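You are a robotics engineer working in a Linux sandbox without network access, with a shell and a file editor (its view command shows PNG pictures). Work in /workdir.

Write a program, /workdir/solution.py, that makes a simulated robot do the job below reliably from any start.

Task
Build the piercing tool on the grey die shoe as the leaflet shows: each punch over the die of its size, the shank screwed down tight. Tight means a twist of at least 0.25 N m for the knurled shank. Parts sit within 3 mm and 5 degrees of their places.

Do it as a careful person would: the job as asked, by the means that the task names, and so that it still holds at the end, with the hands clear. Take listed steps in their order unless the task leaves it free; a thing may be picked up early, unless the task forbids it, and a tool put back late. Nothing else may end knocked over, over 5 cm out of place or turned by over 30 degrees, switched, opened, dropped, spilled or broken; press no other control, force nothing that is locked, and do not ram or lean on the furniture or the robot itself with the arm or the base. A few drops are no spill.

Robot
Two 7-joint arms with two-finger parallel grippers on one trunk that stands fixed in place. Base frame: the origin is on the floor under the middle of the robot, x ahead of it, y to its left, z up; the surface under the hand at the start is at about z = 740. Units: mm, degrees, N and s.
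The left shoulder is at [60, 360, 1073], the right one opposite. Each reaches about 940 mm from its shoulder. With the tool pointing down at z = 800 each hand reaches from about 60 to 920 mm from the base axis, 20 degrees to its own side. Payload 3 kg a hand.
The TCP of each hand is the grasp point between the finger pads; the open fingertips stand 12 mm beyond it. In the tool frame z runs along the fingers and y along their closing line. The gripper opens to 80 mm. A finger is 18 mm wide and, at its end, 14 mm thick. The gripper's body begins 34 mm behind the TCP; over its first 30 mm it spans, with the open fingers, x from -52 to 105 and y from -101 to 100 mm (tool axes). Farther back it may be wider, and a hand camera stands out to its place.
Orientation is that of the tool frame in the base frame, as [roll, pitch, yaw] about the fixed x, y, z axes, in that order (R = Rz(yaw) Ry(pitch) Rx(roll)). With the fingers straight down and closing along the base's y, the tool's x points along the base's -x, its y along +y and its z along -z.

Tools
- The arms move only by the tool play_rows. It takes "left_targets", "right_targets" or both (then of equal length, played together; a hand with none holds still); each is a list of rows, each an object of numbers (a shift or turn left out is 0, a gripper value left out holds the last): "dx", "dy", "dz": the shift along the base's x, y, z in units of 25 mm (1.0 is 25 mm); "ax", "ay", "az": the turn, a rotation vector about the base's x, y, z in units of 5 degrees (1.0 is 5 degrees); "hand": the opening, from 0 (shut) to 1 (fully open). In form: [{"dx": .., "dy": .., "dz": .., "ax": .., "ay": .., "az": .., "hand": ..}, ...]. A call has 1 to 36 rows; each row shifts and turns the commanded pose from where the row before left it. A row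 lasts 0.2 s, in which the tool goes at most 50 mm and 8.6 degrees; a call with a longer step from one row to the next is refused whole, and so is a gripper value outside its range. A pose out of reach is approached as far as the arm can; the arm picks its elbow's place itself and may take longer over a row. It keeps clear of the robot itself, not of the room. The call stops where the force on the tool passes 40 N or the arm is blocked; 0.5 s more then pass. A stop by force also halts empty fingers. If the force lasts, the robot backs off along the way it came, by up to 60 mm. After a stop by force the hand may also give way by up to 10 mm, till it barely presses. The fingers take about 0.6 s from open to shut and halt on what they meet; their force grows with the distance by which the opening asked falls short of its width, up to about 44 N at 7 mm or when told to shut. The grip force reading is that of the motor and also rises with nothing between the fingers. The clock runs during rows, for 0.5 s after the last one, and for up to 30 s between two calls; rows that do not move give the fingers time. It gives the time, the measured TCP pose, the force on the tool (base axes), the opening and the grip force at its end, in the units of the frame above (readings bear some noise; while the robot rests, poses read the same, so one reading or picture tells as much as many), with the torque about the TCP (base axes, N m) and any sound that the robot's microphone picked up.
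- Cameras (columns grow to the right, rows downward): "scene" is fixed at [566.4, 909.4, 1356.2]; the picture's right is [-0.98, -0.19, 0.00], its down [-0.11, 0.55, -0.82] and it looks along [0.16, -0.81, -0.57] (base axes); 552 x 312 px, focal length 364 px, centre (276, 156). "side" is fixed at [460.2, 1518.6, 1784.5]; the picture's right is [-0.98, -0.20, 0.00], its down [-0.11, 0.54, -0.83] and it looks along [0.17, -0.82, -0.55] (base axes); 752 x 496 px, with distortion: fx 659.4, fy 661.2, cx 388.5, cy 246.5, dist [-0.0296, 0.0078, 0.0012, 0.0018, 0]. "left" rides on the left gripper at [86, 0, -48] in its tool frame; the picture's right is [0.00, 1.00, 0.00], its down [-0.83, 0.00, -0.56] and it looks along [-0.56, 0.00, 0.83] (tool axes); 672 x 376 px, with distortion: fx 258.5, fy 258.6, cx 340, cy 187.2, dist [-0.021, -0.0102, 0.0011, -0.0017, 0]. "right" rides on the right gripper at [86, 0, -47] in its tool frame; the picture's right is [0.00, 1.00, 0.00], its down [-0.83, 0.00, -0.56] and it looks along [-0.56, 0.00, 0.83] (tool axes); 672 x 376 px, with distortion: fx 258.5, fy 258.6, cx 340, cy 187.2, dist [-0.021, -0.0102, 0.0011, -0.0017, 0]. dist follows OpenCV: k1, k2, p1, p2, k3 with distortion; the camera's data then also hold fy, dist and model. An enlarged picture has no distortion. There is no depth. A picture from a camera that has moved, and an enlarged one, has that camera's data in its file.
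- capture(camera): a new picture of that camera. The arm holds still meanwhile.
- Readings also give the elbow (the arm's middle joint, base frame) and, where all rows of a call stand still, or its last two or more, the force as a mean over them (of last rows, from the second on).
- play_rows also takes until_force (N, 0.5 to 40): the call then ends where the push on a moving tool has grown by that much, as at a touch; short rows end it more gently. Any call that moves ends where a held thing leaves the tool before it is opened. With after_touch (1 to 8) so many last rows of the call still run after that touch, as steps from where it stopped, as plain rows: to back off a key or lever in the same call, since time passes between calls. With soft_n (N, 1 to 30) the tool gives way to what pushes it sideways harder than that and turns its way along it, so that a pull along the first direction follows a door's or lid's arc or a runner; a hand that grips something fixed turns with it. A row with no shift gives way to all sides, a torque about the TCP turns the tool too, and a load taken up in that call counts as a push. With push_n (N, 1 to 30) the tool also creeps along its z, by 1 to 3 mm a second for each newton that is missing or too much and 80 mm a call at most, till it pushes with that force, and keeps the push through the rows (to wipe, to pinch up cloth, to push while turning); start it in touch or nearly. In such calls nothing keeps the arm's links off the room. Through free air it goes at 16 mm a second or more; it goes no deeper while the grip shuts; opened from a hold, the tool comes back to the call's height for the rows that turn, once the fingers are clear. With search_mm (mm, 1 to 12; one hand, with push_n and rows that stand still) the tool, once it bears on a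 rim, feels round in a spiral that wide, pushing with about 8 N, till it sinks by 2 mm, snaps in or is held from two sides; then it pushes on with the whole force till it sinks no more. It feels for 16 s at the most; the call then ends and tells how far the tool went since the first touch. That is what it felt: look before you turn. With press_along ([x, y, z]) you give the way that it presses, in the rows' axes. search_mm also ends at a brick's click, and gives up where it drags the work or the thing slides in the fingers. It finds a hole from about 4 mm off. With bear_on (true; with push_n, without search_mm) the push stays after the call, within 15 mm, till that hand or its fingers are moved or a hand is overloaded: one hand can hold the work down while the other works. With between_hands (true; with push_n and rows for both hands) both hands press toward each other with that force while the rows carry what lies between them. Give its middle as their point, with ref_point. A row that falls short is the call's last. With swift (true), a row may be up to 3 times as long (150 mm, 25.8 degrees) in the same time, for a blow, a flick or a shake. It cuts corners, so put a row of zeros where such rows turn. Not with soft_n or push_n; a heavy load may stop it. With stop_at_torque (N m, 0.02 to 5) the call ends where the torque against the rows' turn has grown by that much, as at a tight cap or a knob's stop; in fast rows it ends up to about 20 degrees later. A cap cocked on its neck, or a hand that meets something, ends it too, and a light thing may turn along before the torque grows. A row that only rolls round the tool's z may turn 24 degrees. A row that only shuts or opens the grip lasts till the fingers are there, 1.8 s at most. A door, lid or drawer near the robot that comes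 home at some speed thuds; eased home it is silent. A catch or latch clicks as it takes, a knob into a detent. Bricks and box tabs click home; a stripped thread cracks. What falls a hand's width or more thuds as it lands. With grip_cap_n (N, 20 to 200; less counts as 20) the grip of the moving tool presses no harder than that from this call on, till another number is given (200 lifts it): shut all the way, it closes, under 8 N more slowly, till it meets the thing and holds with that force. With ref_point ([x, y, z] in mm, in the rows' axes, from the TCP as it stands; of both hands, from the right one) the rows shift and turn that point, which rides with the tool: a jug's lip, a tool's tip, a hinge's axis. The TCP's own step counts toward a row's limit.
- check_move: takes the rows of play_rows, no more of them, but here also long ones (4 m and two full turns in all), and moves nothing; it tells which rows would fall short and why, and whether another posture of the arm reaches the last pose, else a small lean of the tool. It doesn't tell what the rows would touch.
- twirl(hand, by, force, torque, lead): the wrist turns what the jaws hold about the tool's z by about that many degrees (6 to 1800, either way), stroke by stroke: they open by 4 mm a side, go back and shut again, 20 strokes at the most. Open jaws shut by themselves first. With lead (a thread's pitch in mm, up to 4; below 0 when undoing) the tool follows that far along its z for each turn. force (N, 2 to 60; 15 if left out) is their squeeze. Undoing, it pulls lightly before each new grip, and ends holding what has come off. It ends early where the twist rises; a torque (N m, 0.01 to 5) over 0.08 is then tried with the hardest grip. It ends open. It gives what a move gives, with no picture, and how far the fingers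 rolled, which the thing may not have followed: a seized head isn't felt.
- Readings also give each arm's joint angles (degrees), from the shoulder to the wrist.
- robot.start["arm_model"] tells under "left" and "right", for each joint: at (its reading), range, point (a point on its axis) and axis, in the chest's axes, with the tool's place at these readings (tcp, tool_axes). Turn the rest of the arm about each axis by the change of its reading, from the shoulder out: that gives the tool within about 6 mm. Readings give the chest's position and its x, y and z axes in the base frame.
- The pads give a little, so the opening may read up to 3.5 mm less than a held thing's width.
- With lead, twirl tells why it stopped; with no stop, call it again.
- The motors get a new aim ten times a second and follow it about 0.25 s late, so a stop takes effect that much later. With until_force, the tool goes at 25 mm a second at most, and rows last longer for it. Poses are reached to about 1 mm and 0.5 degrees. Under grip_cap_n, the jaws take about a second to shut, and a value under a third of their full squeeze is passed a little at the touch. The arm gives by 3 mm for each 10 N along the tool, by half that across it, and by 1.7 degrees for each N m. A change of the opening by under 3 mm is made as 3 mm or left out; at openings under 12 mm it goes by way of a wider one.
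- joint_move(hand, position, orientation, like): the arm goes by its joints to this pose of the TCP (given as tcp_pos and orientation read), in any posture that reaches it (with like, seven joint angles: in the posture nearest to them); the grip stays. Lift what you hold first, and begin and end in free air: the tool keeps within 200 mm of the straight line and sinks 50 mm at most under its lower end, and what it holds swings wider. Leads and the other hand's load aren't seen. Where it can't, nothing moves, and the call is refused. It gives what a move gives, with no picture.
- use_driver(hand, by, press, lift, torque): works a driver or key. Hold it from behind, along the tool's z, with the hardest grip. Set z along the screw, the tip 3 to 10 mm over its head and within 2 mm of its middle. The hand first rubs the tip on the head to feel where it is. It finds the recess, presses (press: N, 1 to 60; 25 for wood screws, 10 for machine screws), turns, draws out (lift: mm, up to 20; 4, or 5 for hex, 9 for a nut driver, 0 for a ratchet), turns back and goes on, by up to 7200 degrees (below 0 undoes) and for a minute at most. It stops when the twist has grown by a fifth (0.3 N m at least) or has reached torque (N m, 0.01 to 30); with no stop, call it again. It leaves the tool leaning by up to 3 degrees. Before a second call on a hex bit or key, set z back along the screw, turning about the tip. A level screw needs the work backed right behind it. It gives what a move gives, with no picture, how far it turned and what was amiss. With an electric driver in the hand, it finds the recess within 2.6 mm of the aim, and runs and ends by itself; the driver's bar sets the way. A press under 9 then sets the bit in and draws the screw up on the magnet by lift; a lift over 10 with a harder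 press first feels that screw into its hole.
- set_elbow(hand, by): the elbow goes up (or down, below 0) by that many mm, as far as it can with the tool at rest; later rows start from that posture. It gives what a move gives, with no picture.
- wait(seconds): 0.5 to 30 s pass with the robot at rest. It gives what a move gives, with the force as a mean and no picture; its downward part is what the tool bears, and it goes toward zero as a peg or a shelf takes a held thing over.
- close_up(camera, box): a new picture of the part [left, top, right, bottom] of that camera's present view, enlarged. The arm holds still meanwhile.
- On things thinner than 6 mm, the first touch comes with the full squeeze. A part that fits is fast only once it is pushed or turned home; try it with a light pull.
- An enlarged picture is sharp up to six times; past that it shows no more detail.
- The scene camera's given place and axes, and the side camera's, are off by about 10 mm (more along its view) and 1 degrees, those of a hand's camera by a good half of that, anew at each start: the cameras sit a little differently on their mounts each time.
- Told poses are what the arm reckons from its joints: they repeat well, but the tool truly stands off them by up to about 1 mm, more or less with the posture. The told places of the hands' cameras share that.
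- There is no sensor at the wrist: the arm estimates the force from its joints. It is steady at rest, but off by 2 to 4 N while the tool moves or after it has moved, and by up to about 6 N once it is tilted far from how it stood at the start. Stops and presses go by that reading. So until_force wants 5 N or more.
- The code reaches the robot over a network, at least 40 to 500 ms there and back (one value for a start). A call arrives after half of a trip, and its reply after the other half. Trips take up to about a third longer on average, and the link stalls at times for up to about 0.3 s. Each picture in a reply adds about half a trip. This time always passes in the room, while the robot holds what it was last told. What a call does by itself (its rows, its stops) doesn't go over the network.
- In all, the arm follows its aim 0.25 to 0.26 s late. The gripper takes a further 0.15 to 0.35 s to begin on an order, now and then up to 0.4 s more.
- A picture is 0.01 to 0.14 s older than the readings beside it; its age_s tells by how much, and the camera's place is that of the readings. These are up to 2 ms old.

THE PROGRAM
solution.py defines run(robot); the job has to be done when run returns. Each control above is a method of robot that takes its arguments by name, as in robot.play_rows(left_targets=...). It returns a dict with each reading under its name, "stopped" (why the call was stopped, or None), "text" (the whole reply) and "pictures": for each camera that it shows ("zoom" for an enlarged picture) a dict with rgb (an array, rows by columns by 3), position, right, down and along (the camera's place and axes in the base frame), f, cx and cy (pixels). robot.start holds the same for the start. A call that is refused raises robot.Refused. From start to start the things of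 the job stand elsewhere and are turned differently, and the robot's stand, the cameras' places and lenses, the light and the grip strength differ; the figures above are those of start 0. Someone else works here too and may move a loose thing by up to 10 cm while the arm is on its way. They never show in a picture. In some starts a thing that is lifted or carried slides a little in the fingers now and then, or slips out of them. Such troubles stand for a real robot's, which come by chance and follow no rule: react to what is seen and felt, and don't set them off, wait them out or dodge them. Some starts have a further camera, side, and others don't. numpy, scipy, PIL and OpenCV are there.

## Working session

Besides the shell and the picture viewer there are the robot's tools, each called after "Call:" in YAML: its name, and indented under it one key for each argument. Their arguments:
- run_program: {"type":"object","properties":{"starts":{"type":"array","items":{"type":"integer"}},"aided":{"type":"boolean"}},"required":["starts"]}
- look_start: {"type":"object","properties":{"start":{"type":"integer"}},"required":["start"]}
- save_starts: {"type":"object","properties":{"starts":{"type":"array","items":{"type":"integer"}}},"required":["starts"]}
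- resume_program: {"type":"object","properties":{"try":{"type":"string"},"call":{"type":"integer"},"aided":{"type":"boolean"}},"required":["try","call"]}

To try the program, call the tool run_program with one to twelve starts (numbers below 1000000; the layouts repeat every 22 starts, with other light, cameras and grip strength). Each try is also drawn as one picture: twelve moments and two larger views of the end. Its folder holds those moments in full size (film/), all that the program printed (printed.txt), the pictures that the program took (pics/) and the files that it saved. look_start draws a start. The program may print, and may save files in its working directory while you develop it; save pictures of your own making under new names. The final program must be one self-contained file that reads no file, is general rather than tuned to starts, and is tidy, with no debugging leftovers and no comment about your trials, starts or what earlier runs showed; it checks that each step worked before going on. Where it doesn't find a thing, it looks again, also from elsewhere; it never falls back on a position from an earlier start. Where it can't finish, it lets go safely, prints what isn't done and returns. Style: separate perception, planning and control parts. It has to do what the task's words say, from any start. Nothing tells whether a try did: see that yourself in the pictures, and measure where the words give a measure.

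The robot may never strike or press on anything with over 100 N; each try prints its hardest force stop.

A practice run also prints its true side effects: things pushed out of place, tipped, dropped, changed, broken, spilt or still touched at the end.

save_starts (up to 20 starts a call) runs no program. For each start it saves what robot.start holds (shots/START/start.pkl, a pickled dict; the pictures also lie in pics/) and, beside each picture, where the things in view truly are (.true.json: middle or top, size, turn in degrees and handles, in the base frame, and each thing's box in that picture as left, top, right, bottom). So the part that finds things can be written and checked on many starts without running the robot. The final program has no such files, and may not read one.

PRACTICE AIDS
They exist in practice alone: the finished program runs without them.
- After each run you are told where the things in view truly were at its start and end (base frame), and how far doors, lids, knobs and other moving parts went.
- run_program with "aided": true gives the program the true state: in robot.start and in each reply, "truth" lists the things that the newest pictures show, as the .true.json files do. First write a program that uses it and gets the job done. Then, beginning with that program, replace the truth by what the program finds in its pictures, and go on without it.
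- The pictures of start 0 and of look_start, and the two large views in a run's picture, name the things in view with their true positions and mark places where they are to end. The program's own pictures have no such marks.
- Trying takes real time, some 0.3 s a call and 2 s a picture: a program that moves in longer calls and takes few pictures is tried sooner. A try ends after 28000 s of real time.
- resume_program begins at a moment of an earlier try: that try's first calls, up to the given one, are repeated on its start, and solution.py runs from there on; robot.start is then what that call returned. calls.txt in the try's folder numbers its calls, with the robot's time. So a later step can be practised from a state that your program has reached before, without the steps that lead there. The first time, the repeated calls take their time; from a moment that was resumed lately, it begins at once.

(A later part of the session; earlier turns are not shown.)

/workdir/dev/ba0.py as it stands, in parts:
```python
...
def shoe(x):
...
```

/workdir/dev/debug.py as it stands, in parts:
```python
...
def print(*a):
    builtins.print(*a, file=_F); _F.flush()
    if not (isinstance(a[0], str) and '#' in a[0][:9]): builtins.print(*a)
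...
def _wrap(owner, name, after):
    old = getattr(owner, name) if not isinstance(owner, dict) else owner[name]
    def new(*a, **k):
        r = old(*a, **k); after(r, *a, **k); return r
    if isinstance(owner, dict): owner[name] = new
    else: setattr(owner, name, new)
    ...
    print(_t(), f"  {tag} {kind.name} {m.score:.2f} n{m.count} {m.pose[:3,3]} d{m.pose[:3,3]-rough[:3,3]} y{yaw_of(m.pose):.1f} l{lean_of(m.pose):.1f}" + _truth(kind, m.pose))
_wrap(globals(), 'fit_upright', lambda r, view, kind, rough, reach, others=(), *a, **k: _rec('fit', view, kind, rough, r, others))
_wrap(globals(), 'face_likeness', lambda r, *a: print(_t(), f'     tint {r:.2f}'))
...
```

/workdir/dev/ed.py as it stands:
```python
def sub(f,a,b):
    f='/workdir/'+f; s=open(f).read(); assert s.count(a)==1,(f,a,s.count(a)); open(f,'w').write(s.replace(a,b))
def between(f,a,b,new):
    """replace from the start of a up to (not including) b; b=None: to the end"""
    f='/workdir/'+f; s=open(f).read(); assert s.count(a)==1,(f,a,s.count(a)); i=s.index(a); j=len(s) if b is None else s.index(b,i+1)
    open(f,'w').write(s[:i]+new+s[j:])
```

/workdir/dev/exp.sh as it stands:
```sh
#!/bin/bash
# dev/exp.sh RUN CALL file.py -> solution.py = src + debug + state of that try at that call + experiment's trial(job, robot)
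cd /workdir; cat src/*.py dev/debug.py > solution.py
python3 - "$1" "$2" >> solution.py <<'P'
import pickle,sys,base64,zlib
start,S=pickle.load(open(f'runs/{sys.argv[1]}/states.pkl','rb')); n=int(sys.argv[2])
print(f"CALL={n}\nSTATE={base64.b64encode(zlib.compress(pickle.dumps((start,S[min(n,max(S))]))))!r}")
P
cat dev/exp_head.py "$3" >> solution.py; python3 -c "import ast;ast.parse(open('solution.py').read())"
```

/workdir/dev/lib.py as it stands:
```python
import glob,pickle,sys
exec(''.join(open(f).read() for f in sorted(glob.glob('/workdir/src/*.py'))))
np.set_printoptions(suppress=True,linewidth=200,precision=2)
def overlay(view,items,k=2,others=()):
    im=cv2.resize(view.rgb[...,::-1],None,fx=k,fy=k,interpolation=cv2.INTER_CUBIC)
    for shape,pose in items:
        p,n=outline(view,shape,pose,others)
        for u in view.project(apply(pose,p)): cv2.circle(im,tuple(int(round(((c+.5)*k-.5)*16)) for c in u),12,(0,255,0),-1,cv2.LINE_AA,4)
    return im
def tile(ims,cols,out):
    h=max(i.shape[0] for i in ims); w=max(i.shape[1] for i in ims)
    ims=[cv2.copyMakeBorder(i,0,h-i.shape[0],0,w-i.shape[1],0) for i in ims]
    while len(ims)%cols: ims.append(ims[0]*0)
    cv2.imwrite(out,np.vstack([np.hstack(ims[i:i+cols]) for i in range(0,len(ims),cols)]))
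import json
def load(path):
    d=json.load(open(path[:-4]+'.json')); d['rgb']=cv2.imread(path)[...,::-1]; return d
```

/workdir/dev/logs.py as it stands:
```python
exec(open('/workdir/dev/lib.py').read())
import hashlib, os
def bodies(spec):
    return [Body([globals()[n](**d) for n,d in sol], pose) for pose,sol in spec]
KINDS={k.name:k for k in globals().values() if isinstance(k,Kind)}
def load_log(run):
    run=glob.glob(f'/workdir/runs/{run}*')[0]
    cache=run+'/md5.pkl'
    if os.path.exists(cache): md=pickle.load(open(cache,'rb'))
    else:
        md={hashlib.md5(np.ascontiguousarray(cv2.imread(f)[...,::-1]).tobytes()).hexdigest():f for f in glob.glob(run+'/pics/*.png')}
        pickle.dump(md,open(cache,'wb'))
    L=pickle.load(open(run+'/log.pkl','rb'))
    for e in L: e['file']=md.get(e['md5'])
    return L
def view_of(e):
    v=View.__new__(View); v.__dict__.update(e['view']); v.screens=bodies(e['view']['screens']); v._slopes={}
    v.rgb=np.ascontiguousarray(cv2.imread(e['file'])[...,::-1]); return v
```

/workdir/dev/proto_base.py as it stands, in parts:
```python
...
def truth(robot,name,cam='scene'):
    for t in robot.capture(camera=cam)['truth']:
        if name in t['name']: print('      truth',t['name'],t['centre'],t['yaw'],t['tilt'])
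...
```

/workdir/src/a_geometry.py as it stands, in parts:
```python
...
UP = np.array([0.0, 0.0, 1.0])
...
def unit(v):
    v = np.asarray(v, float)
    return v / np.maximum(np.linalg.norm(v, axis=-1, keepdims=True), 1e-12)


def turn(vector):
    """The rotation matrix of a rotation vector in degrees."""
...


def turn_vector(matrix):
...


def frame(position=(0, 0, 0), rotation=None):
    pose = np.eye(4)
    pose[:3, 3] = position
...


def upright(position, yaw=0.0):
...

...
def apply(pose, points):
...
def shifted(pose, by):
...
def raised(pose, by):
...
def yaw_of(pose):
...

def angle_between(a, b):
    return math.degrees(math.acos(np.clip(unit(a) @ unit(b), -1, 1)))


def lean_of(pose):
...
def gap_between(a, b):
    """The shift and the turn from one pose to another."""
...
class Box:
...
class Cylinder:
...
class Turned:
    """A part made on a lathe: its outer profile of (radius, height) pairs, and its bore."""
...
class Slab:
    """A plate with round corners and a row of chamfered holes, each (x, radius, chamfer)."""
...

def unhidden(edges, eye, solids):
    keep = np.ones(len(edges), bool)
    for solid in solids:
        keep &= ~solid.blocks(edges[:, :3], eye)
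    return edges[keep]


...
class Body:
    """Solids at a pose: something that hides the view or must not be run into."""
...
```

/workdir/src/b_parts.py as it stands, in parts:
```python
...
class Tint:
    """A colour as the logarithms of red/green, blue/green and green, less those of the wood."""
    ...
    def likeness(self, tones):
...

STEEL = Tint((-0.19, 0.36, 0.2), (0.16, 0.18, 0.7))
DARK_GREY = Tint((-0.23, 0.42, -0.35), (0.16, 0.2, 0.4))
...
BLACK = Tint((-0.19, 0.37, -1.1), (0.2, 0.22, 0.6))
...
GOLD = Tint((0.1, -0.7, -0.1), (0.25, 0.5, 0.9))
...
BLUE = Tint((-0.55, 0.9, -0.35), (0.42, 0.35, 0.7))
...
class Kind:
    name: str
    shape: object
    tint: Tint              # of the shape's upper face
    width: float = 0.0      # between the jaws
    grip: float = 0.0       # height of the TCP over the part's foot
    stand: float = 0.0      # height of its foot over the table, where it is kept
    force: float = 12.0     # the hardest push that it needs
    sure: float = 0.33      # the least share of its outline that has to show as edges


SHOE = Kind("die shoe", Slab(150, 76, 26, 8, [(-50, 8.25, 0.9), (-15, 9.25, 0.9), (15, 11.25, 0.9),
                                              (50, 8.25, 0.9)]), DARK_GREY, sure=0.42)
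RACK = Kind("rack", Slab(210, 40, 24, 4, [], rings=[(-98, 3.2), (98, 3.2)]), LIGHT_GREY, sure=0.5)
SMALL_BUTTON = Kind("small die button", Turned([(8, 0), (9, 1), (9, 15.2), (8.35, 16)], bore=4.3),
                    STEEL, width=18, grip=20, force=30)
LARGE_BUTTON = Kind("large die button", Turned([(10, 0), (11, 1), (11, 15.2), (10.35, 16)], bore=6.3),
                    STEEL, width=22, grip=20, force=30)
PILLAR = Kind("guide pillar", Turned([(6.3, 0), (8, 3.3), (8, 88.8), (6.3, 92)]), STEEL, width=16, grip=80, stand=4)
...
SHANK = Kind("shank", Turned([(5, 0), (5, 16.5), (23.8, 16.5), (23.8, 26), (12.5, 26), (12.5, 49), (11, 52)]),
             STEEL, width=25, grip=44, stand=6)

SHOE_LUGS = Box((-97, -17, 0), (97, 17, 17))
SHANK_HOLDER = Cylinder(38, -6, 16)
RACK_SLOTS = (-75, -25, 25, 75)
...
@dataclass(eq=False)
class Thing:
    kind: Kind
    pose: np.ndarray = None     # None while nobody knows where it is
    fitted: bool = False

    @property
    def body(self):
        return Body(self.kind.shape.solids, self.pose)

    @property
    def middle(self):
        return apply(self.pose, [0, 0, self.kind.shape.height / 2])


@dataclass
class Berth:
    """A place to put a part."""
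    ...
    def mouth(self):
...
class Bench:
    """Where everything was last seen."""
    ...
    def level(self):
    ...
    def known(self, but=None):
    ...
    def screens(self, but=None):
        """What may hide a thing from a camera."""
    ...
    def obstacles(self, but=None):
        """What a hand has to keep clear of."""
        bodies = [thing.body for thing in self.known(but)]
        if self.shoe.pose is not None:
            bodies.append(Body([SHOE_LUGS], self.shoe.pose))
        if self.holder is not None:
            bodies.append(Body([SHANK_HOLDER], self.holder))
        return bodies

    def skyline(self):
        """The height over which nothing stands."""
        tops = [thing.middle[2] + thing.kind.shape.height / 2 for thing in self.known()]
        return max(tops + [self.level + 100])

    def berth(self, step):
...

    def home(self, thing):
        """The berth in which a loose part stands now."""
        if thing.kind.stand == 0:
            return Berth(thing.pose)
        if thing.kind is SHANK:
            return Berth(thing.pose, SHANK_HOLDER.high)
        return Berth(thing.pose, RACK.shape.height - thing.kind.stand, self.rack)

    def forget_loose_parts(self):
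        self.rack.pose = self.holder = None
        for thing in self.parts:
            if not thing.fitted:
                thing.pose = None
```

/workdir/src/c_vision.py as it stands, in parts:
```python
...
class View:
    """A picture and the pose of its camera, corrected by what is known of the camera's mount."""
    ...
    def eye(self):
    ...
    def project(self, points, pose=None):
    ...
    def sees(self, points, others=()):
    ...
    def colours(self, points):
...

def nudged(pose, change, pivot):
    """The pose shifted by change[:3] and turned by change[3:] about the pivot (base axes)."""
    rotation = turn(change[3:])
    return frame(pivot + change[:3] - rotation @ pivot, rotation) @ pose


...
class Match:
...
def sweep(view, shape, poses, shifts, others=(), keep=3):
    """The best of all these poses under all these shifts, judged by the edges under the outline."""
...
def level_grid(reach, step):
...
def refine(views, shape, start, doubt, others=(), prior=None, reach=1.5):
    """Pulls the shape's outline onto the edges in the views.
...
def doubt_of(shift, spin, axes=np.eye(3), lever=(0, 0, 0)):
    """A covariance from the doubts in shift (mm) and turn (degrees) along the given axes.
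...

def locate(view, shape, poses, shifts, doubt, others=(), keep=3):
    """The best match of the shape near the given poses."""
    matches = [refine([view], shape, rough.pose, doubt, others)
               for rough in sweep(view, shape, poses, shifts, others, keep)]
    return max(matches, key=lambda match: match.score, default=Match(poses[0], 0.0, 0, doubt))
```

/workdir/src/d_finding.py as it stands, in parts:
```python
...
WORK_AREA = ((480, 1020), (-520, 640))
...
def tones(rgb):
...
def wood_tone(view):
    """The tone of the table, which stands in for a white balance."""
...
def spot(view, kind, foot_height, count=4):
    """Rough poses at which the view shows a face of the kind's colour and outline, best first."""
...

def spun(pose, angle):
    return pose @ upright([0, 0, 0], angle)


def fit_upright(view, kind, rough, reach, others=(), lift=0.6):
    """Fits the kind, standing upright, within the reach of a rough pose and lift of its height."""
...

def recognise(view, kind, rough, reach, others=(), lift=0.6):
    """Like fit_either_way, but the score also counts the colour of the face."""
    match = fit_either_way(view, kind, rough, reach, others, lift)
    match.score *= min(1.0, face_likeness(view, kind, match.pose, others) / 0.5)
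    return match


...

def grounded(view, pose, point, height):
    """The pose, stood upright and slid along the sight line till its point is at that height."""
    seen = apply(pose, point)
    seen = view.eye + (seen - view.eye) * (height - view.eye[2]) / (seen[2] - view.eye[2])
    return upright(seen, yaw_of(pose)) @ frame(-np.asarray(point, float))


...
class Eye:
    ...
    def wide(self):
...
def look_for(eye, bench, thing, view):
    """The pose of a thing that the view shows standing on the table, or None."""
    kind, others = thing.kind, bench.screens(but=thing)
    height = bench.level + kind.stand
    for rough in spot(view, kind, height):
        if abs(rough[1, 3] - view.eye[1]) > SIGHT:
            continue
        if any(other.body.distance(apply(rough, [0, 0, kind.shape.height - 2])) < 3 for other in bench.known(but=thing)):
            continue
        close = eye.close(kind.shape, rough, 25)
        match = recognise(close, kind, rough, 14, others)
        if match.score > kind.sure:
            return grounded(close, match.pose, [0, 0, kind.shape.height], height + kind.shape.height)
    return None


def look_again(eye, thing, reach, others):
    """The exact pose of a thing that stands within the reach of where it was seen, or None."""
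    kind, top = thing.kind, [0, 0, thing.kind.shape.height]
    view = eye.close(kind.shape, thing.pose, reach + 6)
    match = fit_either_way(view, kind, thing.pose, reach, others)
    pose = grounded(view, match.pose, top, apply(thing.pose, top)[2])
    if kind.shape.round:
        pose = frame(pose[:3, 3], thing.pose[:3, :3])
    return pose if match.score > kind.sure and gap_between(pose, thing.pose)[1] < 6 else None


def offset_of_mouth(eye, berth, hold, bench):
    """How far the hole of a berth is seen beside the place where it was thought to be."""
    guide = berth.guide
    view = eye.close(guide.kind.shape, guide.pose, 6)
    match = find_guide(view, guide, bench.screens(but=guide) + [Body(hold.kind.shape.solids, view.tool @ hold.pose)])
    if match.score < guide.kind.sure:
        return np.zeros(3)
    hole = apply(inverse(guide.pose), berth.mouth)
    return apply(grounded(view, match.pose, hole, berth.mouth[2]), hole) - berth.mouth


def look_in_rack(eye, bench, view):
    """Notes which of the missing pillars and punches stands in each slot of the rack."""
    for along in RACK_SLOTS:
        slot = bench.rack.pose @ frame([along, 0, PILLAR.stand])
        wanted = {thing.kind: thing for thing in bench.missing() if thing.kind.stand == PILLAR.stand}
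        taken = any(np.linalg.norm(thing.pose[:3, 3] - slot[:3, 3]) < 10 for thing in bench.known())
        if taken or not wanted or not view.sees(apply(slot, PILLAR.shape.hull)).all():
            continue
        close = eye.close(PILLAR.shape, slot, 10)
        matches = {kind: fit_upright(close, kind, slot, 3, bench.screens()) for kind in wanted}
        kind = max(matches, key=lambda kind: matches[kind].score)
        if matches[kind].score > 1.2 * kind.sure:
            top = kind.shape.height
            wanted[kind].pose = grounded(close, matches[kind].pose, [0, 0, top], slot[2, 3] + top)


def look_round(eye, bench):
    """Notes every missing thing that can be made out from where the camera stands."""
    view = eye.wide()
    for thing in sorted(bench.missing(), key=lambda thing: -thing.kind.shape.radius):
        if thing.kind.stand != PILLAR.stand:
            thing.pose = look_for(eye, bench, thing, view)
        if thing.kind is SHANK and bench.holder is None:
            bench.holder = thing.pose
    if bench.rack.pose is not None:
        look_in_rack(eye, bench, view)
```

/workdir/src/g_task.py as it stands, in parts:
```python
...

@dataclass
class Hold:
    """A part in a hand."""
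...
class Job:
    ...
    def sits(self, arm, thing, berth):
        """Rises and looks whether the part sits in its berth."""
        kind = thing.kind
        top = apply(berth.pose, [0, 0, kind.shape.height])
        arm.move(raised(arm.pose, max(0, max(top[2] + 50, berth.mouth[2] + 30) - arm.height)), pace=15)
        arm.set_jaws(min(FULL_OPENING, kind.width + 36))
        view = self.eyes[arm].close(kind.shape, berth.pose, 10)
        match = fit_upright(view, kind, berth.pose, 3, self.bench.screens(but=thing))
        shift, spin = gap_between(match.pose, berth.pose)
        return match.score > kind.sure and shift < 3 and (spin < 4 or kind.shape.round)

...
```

```bash
cd /workdir && dev/exp.sh 025_start5 86 /tmp/drop.py
```

```text
(no output)
```

Call:
resume_program:
  try: "025_start5"
  call: 86
  aided: true

```text
start 5: the program ran to its end; ended at 441 s after 149 calls; force stops 0; side effects: none; picture: runs/027_start5/film.png
truly, at the start (base frame, mm): stripper plate middle [675.0, 410.0, 747.0], turned -80.0 degrees; top plate middle [702.0, 250.0, 748.0], turned -57.0 degrees; guide pillar middle [820.0, -60.0, 790.0], turned -90.0 degrees; small die button middle [613.0, -23.0, 748.0], turned -102.0 degrees; blue die spring middle [827.0, 318.0, 756.0], turned -75.0 degrees; small punch middle [820.0, -160.0, 777.0], turned -90.0 degrees; guide pillar middle [820.0, -110.0, 790.0], turned -90.0 degrees; large die button middle [585.0, 22.0, 748.0], turned -96.0 degrees; blue die spring middle [750.0, 441.0, 756.0], turned -112.0 degrees; large punch middle [820.0, -210.0, 777.0], turned -90.0 degrees; knurled shank middle [700.0, -180.0, 772.0], turned -90.0 degrees
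truly, at the end (base frame, mm): stripper plate middle [671.0, 414.0, 747.0], turned -81.0 degrees; top plate middle [702.0, 249.0, 748.0], turned -63.0 degrees; guide pillar middle [1011.0, -60.0, 748.0], turned 9.0 degrees; small die button middle [696.0, -83.0, 748.0], turned -102.0 degrees; blue die spring middle [870.0, 321.0, 755.0], turned -92.0 degrees; small punch middle [1037.0, -210.0, 745.0], turned 116.0 degrees; guide pillar middle [820.0, -110.0, 790.0], turned -94.0 degrees; large die button middle [714.0, -60.0, 748.0], turned -151.0 degrees; blue die spring middle [831.0, 451.0, 755.0], turned -82.0 degrees; large punch middle [788.0, -210.0, 764.0], turned -103.0 degrees; knurled shank middle [701.0, -180.0, 772.0], turned -79.0 degrees; leaflet middle [990.0, 197.0, 873.0], turned -91.0 degrees
[('ipper plate', [671.0, 414.0, 747.0], -81.0, 0), ('top plate', [702.0, 249.0, 748.0], -63.0, 0), ('uide pillar', [1011.0, -60.0, 748.0], 9.0, 90), (' die button', [696.0, -83.0, 748.0], -102.0, 0), (' die spring', [870.0, 321.0, 755.0], -92.0, 90), ('small punch', [1037.0, -210.0, 745.0], 116.0, 87), ('uide pillar', [820.0, -110.0, 790.0], -94.0, 0), (' die button', [714.0, -60.0, 748.0], -151.0, 180), (' die spring', [831.0, 451.0, 755.0], -82.0, 90), ('large punch', [788.0, -210.0, 764.0], -103.0, 121), ('urled shank', [701.0, -180.0, 772.0], -79.0, 0), ('leaflet', [990.0, 197.0, 873.0], -91.0, 0)]
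```

```bash
cd /workdir && cat > /tmp/a.py <<'E'
exec(open('/workdir/dev/logs.py').read())
L=load_log('027_start5')
ims=[cv2.imread(e['file']) for e in L if e['tag']=='wide']+[cv2.imread(e['file']) for e in L if e['tag']=='close'][-4:]
tile([cv2.resize(i,(600,337),interpolation=cv2.INTER_AREA) for i in ims],2,'v/a.png')
E
python3 /tmp/a.py
```

```text
(no output)
```

View /workdir/v/a.png

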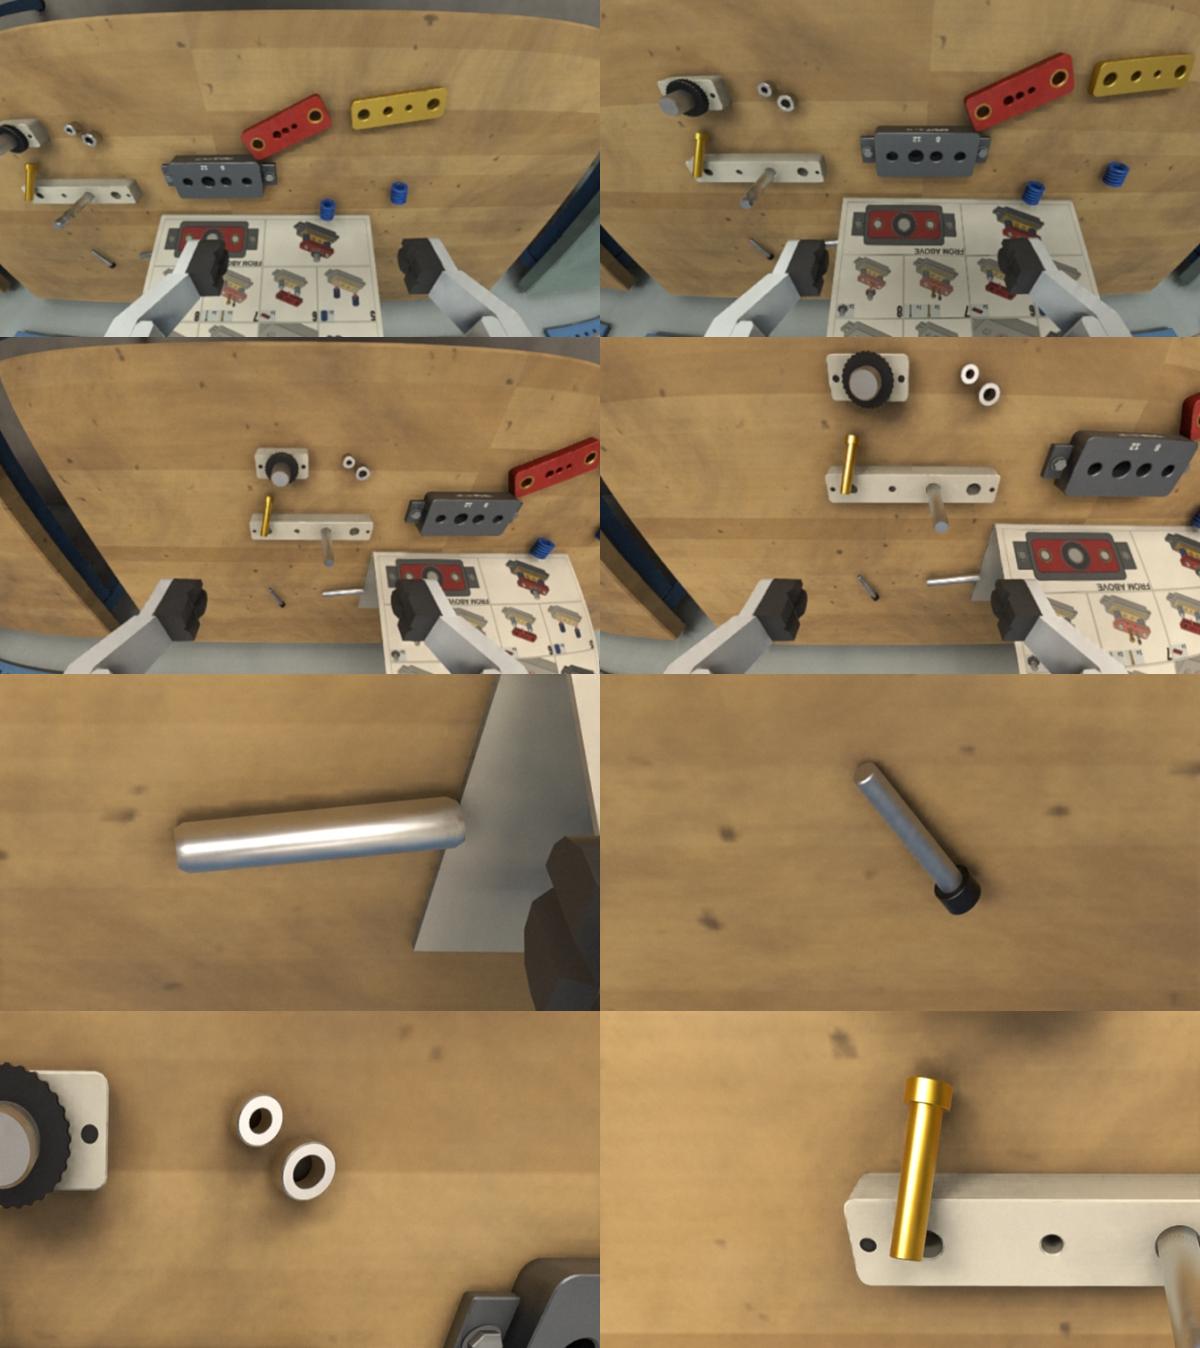

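```bash
cd /workdir
cp /tmp/drop.py dev/x_drop.py; cat > /tmp/a.py <<'E'
exec(open('/workdir/dev/logs.py').read())
L=load_log('027_start5'); W=[e for e in L if e['tag']=='wide']
vs=[view_of(e) for e in W[2:]]
# holder: try dims
pose=upright([700,-180,740],-90)
res=[]
for l in (68,70,72,74,76):
  for w in (40,42,44,46):
    for h in (18,20,22,24):
        sh=Slab(l,w,h,4,[]); m=refine(vs,sh,pose,doubt_of([1,1,.2],[.1,.1,.5]),[Body(SHANK.shape.core,upright([700,-180,746]))],reach=1.0)
        res.append((round(m.score,2),l,w,h))
print(sorted(res)[::-1][:6])
ims=[]
for run,es in (('027_start5',W[1:3]),):
  for e in es:
    v=view_of(e); t=tones(cv2.blur(v.rgb,(2,2)))-v.wood
    odd=1-Tint((0,0,-0.25),(0.11,0.19,0.9)).likeness(t)
    ims.append(cv2.cvtColor((odd*255).astype(np.uint8),cv2.COLOR_GRAY2BGR))
for run in ('024_start1','024_start2'):
    L=load_log(run); e=[e for e in L if e['view']['tool'][1,3]<-100 and e['view']['tool'][2,3]>1010][-1]
    fs=sorted(glob.glob(f'runs/{run}/pics/*_right.png')); 
    for f in fs[::-1]:
        d=load(f)
        if abs(d['position'][1]+150)<5: break
    v=View(d); t=tones(cv2.blur(v.rgb,(2,2)))-wood_tone(v)
    odd=1-Tint((0,0,-0.25),(0.11,0.19,0.9)).likeness(t)
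    ims.append(cv2.cvtColor((odd*255).astype(np.uint8),cv2.COLOR_GRAY2BGR)); print(f)
tile(ims,2,'v/a.png')
E
python3 /tmp/a.py
```

```text
[(0.7, 76, 40, 24), (0.7, 76, 40, 22), (0.66, 76, 40, 20), (0.65, 74, 40, 24), (0.64, 76, 42, 20), (0.62, 76, 42, 22)]
runs/024_start1/pics/436_right.png
runs/024_start2/pics/524_right.png
```

View /workdir/v/a.png

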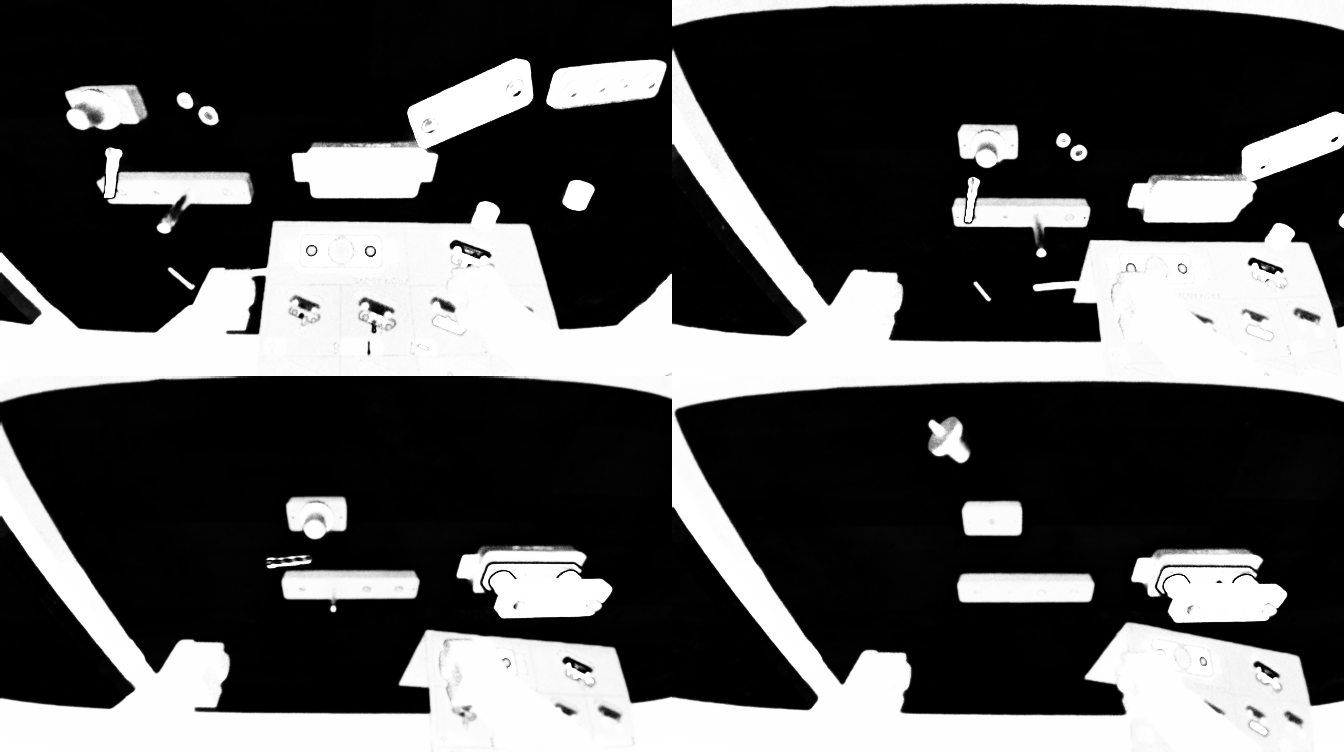

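```bash
cd /workdir && cp -r src src_v1 && python3 - <<'E'
exec(open('/workdir/dev/ed.py').read())
f='src/a_geometry.py'
sub(f,'''def angle_between(a, b):''','''def bearing_of(pose):
    """The direction in which the pose's z leans."""
    return math.degrees(math.atan2(pose[1, 2], pose[0, 2]))


def spun(pose, angle):
    return pose @ upright([0, 0, 0], angle)


def nudged(pose, change, pivot):
    """The pose shifted by change[:3] and turned by change[3:] about the pivot (base axes)."""
    rotation = turn(change[3:])
    return frame(pivot + change[:3] - rotation @ pivot, rotation) @ pose


def angle_between(a, b):''')
sub(f,'''def unhidden(edges, eye, solids):''','''def middle_of(shape, pose):
    return apply(pose, [0, 0, shape.height / 2])


def span_of(shape, pose):
    """The heights of the shape's lowest and highest points."""
    heights = apply(pose, shape.hull)[:, 2]
    return heights.min(), heights.max()


def laid(shape, place, bearing, lean):
    """The pose of a shape that rests on a place with its axis leaning toward the bearing."""
    pose = frame(rotation=turn([0, 0, bearing]) @ turn([0, lean, 0])) @ frame([0, 0, -shape.height / 2])
    return shifted(pose, place - UP * span_of(shape, pose)[0])


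def unhidden(edges, eye, solids):''')

f='src/c_vision.py'
between(f,'def nudged(','@dataclass\nclass Match','')
sub(f,'''def locate(view, shape, poses, shifts, doubt, others=(), keep=3):
    """The best match of the shape near the given poses."""''','''def best_of(matches):
    return max(matches, key=lambda match: match.score)


def locate(view, shape, poses, shifts, doubt, others=(), keep=3):
    """The best match of the shape near the given poses."""''')
sub(f,'''    return max(matches, key=lambda match: match.score, default=Match(poses[0], 0.0, 0, doubt))''','''    return best_of(matches + [Match(poses[0], 0.0, 0, doubt)])''')

f='src/b_parts.py'
sub(f,'STEEL = Tint(','WOOD = Tint((0.0, 0.0, -0.25), (0.11, 0.19, 0.9))\nSTEEL = Tint(')
sub(f,'''    sure: float = 0.33      # the least share of its outline that has to show as edges
''','''    sure: float = 0.33      # the least share of its outline that has to show as edges
    rests: tuple = ()       # the leans at which it can lie on the table
    grips: tuple = ()       # heights and widths at which it can be held when it lies, best first
    reversible: bool = False

    @property
    def squat(self):
        """Whether it rocks upright by itself when it is set down askew."""
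        return self.shape.height < 2.5 * self.shape.radius and not self.stand
''')
between(f,'SMALL_BUTTON = Kind(','SHOE_LUGS','''SMALL_BUTTON = Kind("small die button", Turned([(8, 0), (9, 1), (9, 15.2), (8.35, 16)], bore=4.3), STEEL,
                    width=18, grip=20, force=30, rests=(90,), grips=((12, 18), (15, 18)), reversible=True)
LARGE_BUTTON = Kind("large die button", Turned([(10, 0), (11, 1), (11, 15.2), (10.35, 16)], bore=6.3), STEEL,
                    width=22, grip=20, force=30, rests=(90,), grips=((12, 22), (15, 22)), reversible=True)
PILLAR = Kind("guide pillar", Turned([(6.3, 0), (8, 3.3), (8, 88.8), (6.3, 92)]), STEEL,
              width=16, grip=80, stand=4, rests=(90,), grips=((78, 16), (62, 16), (46, 16)), reversible=True)
STRIPPER = Kind("stripper plate",
                Slab(136, 44, 14, 7, [(-50, 8.6, 1), (-15, 4.6, 1), (15, 6.6, 1), (50, 8.6, 1)]),
                YELLOW, width=44, grip=17)
SPRING = Kind("die spring", Turned([(14.2, 0), (14.2, 32)], bore=8.8), BLUE,
              width=28.5, grip=28, rests=(90,), grips=((22, 28.5), (27, 28.5)), reversible=True)
TOP_PLATE = Kind("top plate",
                 Slab(136, 52, 16, 7, [(-50, 8.3, 1), (-15, 4.3, 0.8), (0, 5.3, 0.8), (15, 6.3, 0.8),
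                                       (50, 8.3, 1)], rings=[(-50, 11.5), (50, 11.5)]),
                 RED, width=52, grip=16)
SMALL_PUNCH = Kind("small punch", Turned([(4, 0), (4, 57), (6.5, 57), (6.5, 65.4), (5.9, 66)]), BLACK,
                   width=13, grip=67, stand=4, rests=(87.5,), grips=((63.5, 13), (38, 8), (22, 8), (9, 8)))
LARGE_PUNCH = Kind("large punch", Turned([(6, 0), (6, 57), (8.5, 57), (8.5, 65.4), (7.9, 66)]), GOLD,
                   width=17, grip=67, stand=4, rests=(87.5,), grips=((63.5, 17), (38, 12), (22, 12), (9, 12)))
SHANK = Kind("shank", Turned([(5, 0), (5, 16.5), (23.8, 16.5), (23.8, 26), (12.5, 26), (12.5, 49), (11, 52)]),
             STEEL, width=25, grip=44, stand=6, rests=(41.3, 116.2, 180), grips=((44, 25), (21.5, 47.6)))

''')
sub(f,'SHANK_HOLDER = Cylinder(38, -6, 16)','SHANK_HOLDER = Box((-39, -21, 0), (39, 21, 22.5))')
between(f,'class Thing:','@dataclass\nclass Berth','''class Thing:
    kind: Kind
    pose: np.ndarray = None     # None while nobody knows where it is
    former: np.ndarray = None   # where it was before that
    fitted: bool = False

    @property
    def body(self):
        return Body(self.kind.shape.solids, self.pose)

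    def leave(self):
        self.former, self.pose = self.pose, None


''')
sub(f,'''        if self.holder is not None:
            bodies.append(Body([SHANK_HOLDER], self.holder))''','''        if self.holder is not None:
            bodies.append(Body([SHANK_HOLDER], upright(self.holder, yaw_of(self.shoe.pose))))''')
sub(f,'''        tops = [thing.middle[2] + thing.kind.shape.height / 2 for thing in self.known()]
        return max(tops + [self.level + 100])''','''        return max([span_of(thing.kind.shape, thing.pose)[1] for thing in self.known()] + [self.level + 100])''')
between(f,'    def home(','    def forget_loose','''    def home(self, thing):
        """The berth in which a loose part stands or lies now."""
        if lean_of(thing.pose) > 10 or thing.pose[2, 3] < self.level + 2:
            return Berth(thing.pose)
        if thing.kind is SHANK:
            return Berth(thing.pose, SHANK_HOLDER.high[2] - SHANK.stand)
        return Berth(thing.pose, RACK.shape.height - thing.kind.stand, self.rack)

''')

f='src/d_finding.py'
between(f,'def spun(','def recognise(','''def fit_resting(view, kind, rough, reach, others=(), lift=0.6):
    """Fits the kind within the reach of a rough pose and lift of its height, leaning as that does."""
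    shape, middle = kind.shape, middle_of(kind.shape, rough)
    doubt = doubt_of([reach, reach, lift], [0.15 + lift / 6] * 2 + [3])
    spins = np.linspace(-1, 1, 2 * math.ceil(reach / 4) + 1) * min(reach / 2, 6)
    poses = [nudged(rough, np.r_[unit(view.eye - middle) * depth, UP * spin], middle)
             for spin in ([0] if shape.round and lean_of(rough) < 5 else spins)
             for depth in ([0] if lift < 3 else [-1.5 * lift, 0, 1.5 * lift])]
    match = locate(view, shape, poses, level_grid(reach, 1.0), doubt, others)
    return refine([view], shape, match.pose, doubt, others)


def fit_either_way(view, kind, rough, reach, others=(), lift=0.6):
    """Like fit_resting, but a plate is tried both ways round."""
    match = fit_resting(view, kind, rough, reach, others, lift)
    if kind.shape.round:
        return match
    doubt = doubt_of([1, 1, lift], [0.15 + lift / 6] * 2 + [1])
    return best_of([match, refine([view], kind.shape, spun(match.pose, 180), doubt, others)])


''')
between(f,'def grounded(','@dataclass\nclass Sighting','''def grounded(view, pose, like, point):
    """The pose, leaning like another and slid along the sight line till their points are level."""
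    seen, height = apply(pose, point), apply(like, point)[2]
    seen = view.eye + (seen - view.eye) * (height - view.eye[2]) / (seen[2] - view.eye[2])
    spin = turn_vector(pose[:3, :3] @ like[:3, :3].T)[2]
    return frame(seen, turn(UP * spin) @ like[:3, :3]) @ frame(-np.asarray(point, float))


''')
sub(f,'''            return grounded(close, match.pose, [0, 0, kind.shape.height], height + kind.shape.height)''','''            return grounded(close, match.pose, rough, [0, 0, kind.shape.height])''')
between(f,'def look_again(','def offset_of_mouth(','''def look_again(eye, thing, reach, others):
    """The exact pose of a thing that rests within the reach of where it was seen, or None."""
    kind = thing.kind
    view = eye.close(kind.shape, thing.pose, reach + 6)
    match = fit_either_way(view, kind, thing.pose, reach, others)
    point = [0, 0, kind.shape.height * (1 if lean_of(thing.pose) < 10 else 0.5)]
    pose = grounded(view, match.pose, thing.pose, point)
    return pose if match.score > kind.sure and gap_between(pose, thing.pose)[1] < 7 else None


''')
sub(f,'grounded(view, match.pose, hole, berth.mouth[2])','grounded(view, match.pose, guide.pose, hole)')
sub(f,'{kind: fit_upright(close','{kind: fit_resting(close')
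sub(f,'''            top = kind.shape.height
            wanted[kind].pose = grounded(close, matches[kind].pose, [0, 0, top], slot[2, 3] + top)''','''            wanted[kind].pose = grounded(close, matches[kind].pose, slot, [0, 0, kind.shape.height])''')
sub(f,'''        if thing.kind is SHANK and bench.holder is None:
            bench.holder = thing.pose
''','''        if thing.kind is SHANK and thing.pose is not None:
            bench.holder = thing.pose[:3, 3] - UP * SHANK.stand
''')
sub(f,'''        look_in_rack(eye, bench, view)
''','''        look_in_rack(eye, bench, view)


# ----------------------------------------------------------------------------------------------
# Perception: finding a part that has been moved or has fallen
# ----------------------------------------------------------------------------------------------

LOOSE = doubt_of([5, 5, 6], [15, 15, 15])


@dataclass
class Lead:
    """A close picture that may show a lost part, and the likeliest matches in it."""
    view: View
    matches: list

    @property
    def best(self):
        return best_of(self.matches)


def oddities(view, bench, cell=3.0):
    """Places on the table at which the view shows something small that is not yet accounted for."""
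    xs, ys = (np.arange(low, high, cell) for low, high in WORK_AREA)
    cells = np.stack(np.broadcast_arrays(xs[:, None], ys[None], bench.level + 8), -1)
    points = cells.reshape(-1, 3)
    odd = (WOOD.likeness(tones(view.colours(points)) - view.wood) < 0.6) | ~view.sees(points)
    hidden = ~view.sees(points, bench.obstacles())
    odd, hidden = (mask.reshape(cells.shape[:2]).astype(np.uint8) for mask in (odd, hidden))
    odd = cv2.morphologyEx(odd, cv2.MORPH_TOPHAT, np.ones((27, 27))) > cv2.dilate(hidden, np.ones((5, 5)))
    odd = cv2.morphologyEx(odd.astype(np.uint8), cv2.MORPH_CLOSE, np.ones((3, 3)))
    _, _, boxes, middles = cv2.connectedComponentsWithStats(odd)
    return [np.array([xs[0] + i * cell, ys[0] + j * cell, bench.level])
            for box, (j, i) in zip(boxes[1:], middles[1:]) if box[-1] * cell ** 2 > 70]


def ways_to_lie(kind, place):
    """Poses in which a round part may have come to rest on a place, propped on something or not."""
    leans = {0, *kind.rests} | (set() if kind.squat else {62, 118})
    bearings = np.arange(0, 360, 2.5 + 250 / kind.shape.height)
    return [laid(kind.shape, place, bearing, lean) for lean in leans
            for bearing in (bearings if lean % 180 else [0])
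            if not kind.reversible or lean < 90 or (lean == 90 and bearing < 180)]


def hiding_places(view, bench, thing, near):
    """Groups of poses, within 27 mm of which a lost part may be."""
    kind = thing.kind
    if not kind.shape.round:
        return [[spun(rough, spin) for spin in (-5, 0, 5)] for rough in spot(view, kind, bench.level, count=2)]
    places = sorted(oddities(view, bench), key=lambda place: np.linalg.norm(place[:2] - near[:2]))[:5]
    if bench.rack.pose is not None:
        tops = [apply(bench.rack.pose, [along, 0, RACK.shape.height]) for along in RACK_SLOTS]
        places += [top for top in tops if np.linalg.norm(top[:2] - near[:2]) < 80]
    return [ways_to_lie(kind, place) for place in places] + [[thing.former]] * (thing.former is not None)


def leads_to(eye, bench, thing, near):
    """What may be the lost part, as far as can be told from where the camera stands; best first."""
    shape, others, view = thing.kind.shape, bench.screens(), eye.wide()
    leads = []
    for poses in hiding_places(view, bench, thing, near):
        if view.sees(middle_of(shape, poses[0])[None])[0]:
            close = eye.close(shape, poses[0], 60 if shape.round else 30)
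            roughs = sweep(close, shape, poses, level_grid(27, 3), others, keep=8)
            matches = [refine([close], shape, rough.pose, LOOSE, others, reach=2.5) for rough in roughs]
            matches = sorted((m for m in matches if m.score > thing.kind.sure), key=lambda match: -match.score)
            leads += [Lead(close, matches[:4])] * bool(matches)
    return sorted(leads, key=lambda lead: -lead.best.score)


def follow_lead(view, kind, lead, others):
    """The best match of the kind both in the lead's picture and in a view from another side."""
    shape, found = kind.shape, [Match(lead.best.pose, 0.0)]
    for match in lead.matches:
        middle = middle_of(shape, match.pose)
        ray = unit(lead.view.eye - middle)
        hinge = unit(np.cross(ray, match.pose[:3, 2]))
        poses = [nudged(match.pose, np.r_[ray * depth, hinge * swing], middle)
                 for depth in range(-10, 36, 5) for swing in range(-32, 33, 8)]
        for rough in sweep(view, shape, poses, level_grid(2, 2), others, keep=2):
            pose = refine([lead.view, view], shape, rough.pose, LOOSE, others, reach=2.5).pose
            ways = [pose] if shape.round else [pose, spun(pose, 180)]
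            found += [refine([lead.view, view], shape, way, LOOSE, others) for way in ways]
    return best_of(found)


def end_for_end(shape, pose):
    return pose @ frame([0, 0, shape.height], turn([180, 0, 0]))


def come_to_rest(kind, pose, level):
    """The pose, put right where it is close to one in which the kind rests on the table or in its stand."""
    shape = kind.shape
    if kind.reversible and lean_of(pose) > 100:
        pose = end_for_end(shape, pose)
    lean, height = lean_of(pose), span_of(shape, pose)[0] - level
    rest = min((0, *kind.rests), key=lambda rest: abs(rest - lean))
    floor = min((0, kind.stand * (rest == 0)), key=lambda floor: abs(floor - height))
    if abs(rest - lean) > 3 + 150 / max(shape.height, shape.radius) or abs(floor - height) > 4:
        return pose
    hinge = unit(np.cross(UP, pose[:3, 2]))
    pose = nudged(pose, np.r_[0, 0, 0, hinge * (rest - lean)], middle_of(shape, pose))
    return raised(pose, level + floor - span_of(shape, pose)[0])
''')
sub('dev/debug.py',"_wrap(globals(), 'fit_upright'","_wrap(globals(), 'fit_resting'")
sub('src/g_task.py','match = fit_upright(view, kind, berth.pose, 3','match = fit_resting(view, kind, berth.pose, 3')
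E
cat > /tmp/a.py <<'E'
exec(open('/workdir/dev/logs.py').read())
import time
L=load_log('027_start5'); truth={}
for e in L:
    for t in e['truth']: truth[t['name']+str(t['centre'])]=t
def kind_of(t): return [k for k in KINDS.values() if all(w in t['name'] for w in k.name.split()[-3:])][0]
last=[e for e in L if e['tag']=='wide'][-1]
b=Bench(); b.shoe.pose=last['shoe']; b.rack.pose=last['rack']; b.holder=np.array([700,-180,740.])
fallen=[]
for t in {t['name']+str(t['centre']):t for e in L if e['tag'] in('wide',) for t in e['truth']}.values():
    if 'leaf' in t['name']: continue
    k=kind_of(t)
    if t['tilt']>5: fallen.append(t); continue
    th=[p for p in b.parts if p.kind is k and p.pose is None][0]; th.pose=upright(np.array(t['centre'])-UP*k.shape.height/2,t['yaw'])
print([(t['name'][-8:],t['centre'],t['tilt']) for t in fallen])
for e in L:
    if e['tag']=='wide':
        t0=time.time(); print('wide',[tuple(p[:2].round().astype(int).tolist()) for p in oddities(view_of(e),b)],'%.1fs'%(time.time()-t0))
leads={}
for e in L:
    if e['tag']!='close': continue
    v=view_of(e); t=min(fallen,key=lambda t:np.linalg.norm(v.project(np.array(t['centre'])+[6,-5,0])-v.size/2)); k=kind_of(t); t0=time.time()
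    place=np.array([t['centre'][0]+10,t['centre'][1]-7,740])
    roughs=sweep(v,k.shape,ways_to_lie(k,place),level_grid(27,3),b.screens(),keep=8)
    ms=sorted([refine([v],k.shape,r.pose,LOOSE,b.screens(),reach=2.5) for r in roughs],key=lambda m:-m.score)
    print(k.name,t['tilt'],[(round(m.score,2),round(lean_of(m.pose)),round(bearing_of(m.pose))) for m in ms[:4]],middle_of(k.shape,ms[0].pose)-t['centre'],'%.1fs'%(time.time()-t0))
    key=str(t['centre'])
    if key in leads:
        t0=time.time(); m=follow_lead(v,k,leads[key],b.screens()); p=come_to_rest(k,m.pose,740)
        print('   two views %.2f'%m.score,'angle %.0f'%angle_between(v.eye-t['centre'],leads[key].view.eye-t['centre']),middle_of(k.shape,m.pose)-t['centre'],'lean %.1f'%lean_of(m.pose),middle_of(k.shape,p)-t['centre'],'lean %.1f'%lean_of(p),'%.1fs'%(time.time()-t0))
    else: leads[key]=Lead(v,ms[:4])
E
python3 /tmp/a.py
```

```text
[('e pillar', [1011.0, -60.0, 748.0], 90), ('e spring', [870.0, 321.0, 755.0], 90), ('ll punch', [1037.0, -210.0, 745.0], 87), ('e button', [714.0, -60.0, 748.0], 180), ('e spring', [831.0, 451.0, 755.0], 90), ('ge punch', [788.0, -210.0, 764.0], 121)]
wide [(716, -67), (774, -215), (839, 456), (928, 332), (885, 22), (932, 128), (954, 279), (1008, -76), (1008, 433), (1011, -219)] 0.3s
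wide [(716, -63), (775, -213), (839, 463), (920, 354), (929, 19), (923, 153), (1008, -44), (1006, 471), (1011, -219)] 0.3s
wide [(717, -58), (775, -208), (931, 376), (888, 22), (932, 183), (1005, 507), (1012, -222), (1011, -53)] 0.3s
wide [(715, -58), (775, -209), (888, 11), (922, 140), (949, 340), (958, 368), (1009, -50), (1012, -221), (1010, 411)] 0.2s
die spring 90 [(0.7, 87, 179), (0.7, 93, -1), (0.7, 93, -1), (0.69, 87, 179)] [ 0.06 -0.5   1.42] 0.2s
die spring 90 [(0.68, 93, 9), (0.68, 93, 9), (0.64, 91, -172), (0.34, 93, 11)] [ 0.84 -0.19  0.91] 0.2s
guide pillar 90 [(0.58, 12, 21), (0.56, 9, 34), (0.0, 62, 177), (0.0, 62, 151)] [29.89  9.03 38.95] 0.5s
large die button 180 [(0.65, 1, 61), (0.33, 71, 129), (0.25, 83, 116), (0.23, 92, 110)] [-0.03 -0.49 -2.14] 0.2s
guide pillar 90 [(0.7, 90, 99), (0.29, 93, 94), (0.28, 92, 99), (0.27, 91, 98)] [-0.1  -0.34  1.65] 0.8s
   two views 0.32 angle 26 [ 3.49 17.64 56.57] lean 37.5 [ 3.49 17.64 56.57] lean 37.5 0.8s
small punch 87 [(0.76, 86, 25), (0.76, 86, 25), (0.52, 86, 26), (0.42, 118, -2)] [ 3.43 -1.68 -0.36] 1.2s
large die button 180 [(0.58, 1, 143), (0.26, 101, 24), (0.24, 105, 36), (0.19, 95, 21)] [ 1.05  0.16 -1.7 ] 0.2s
   two views 0.47 angle 40 [-0.33  0.2  -0.82] lean 4.2 [-0.33  0.2   0.  ] lean 0.0 0.8s
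large punch 121 [(0.52, 120, -13), (0.4, 92, -12), (0.37, 116, -13), (0.37, 117, -12)] [21.56 -4.48 -8.48] 1.3s
guide pillar 90 [(0.28, 91, 101), (0.24, 85, 101), (0.24, 90, 100), (0.21, 82, 104)] [-1.91 -0.41  0.74] 0.8s
   two views 0.29 angle 29 [12.78 14.53 49.76] lean 46.3 [12.78 14.53 49.76] lean 46.3 0.9s
small punch 87 [(0.81, 88, 24), (0.51, 88, -159), (0.49, 85, 26), (0.41, 60, 172)] [ 1.63 -0.89  0.53] 1.1s
   two views 0.54 angle 3 [-2.67 -0.72  3.27] lean 86.6 [-2.67 -0.72  0.45] lean 87.5 0.7s
large die button 180 [(0.6, 1, -116), (0.22, 84, 147), (0.21, 84, 65), (0.2, 8, -135)] [ 0.41  1.42 -4.12] 0.2s
   two views 0.62 angle 45 [-0.33  0.06 -1.09] lean 0.9 [-0.33  0.06  0.  ] lean 0.0 0.7s
large punch 121 [(0.5, 70, -12), (0.48, 87, -14), (0.43, 56, -10), (0.41, 117, -19)] [  4.3   -3.21 -16.53] 1.0s
   two views 0.42 angle 13 [ 30.7   -8.37 -10.7 ] lean 115.1 [ 30.7   -8.37 -10.7 ] lean 115.1 0.7s
```

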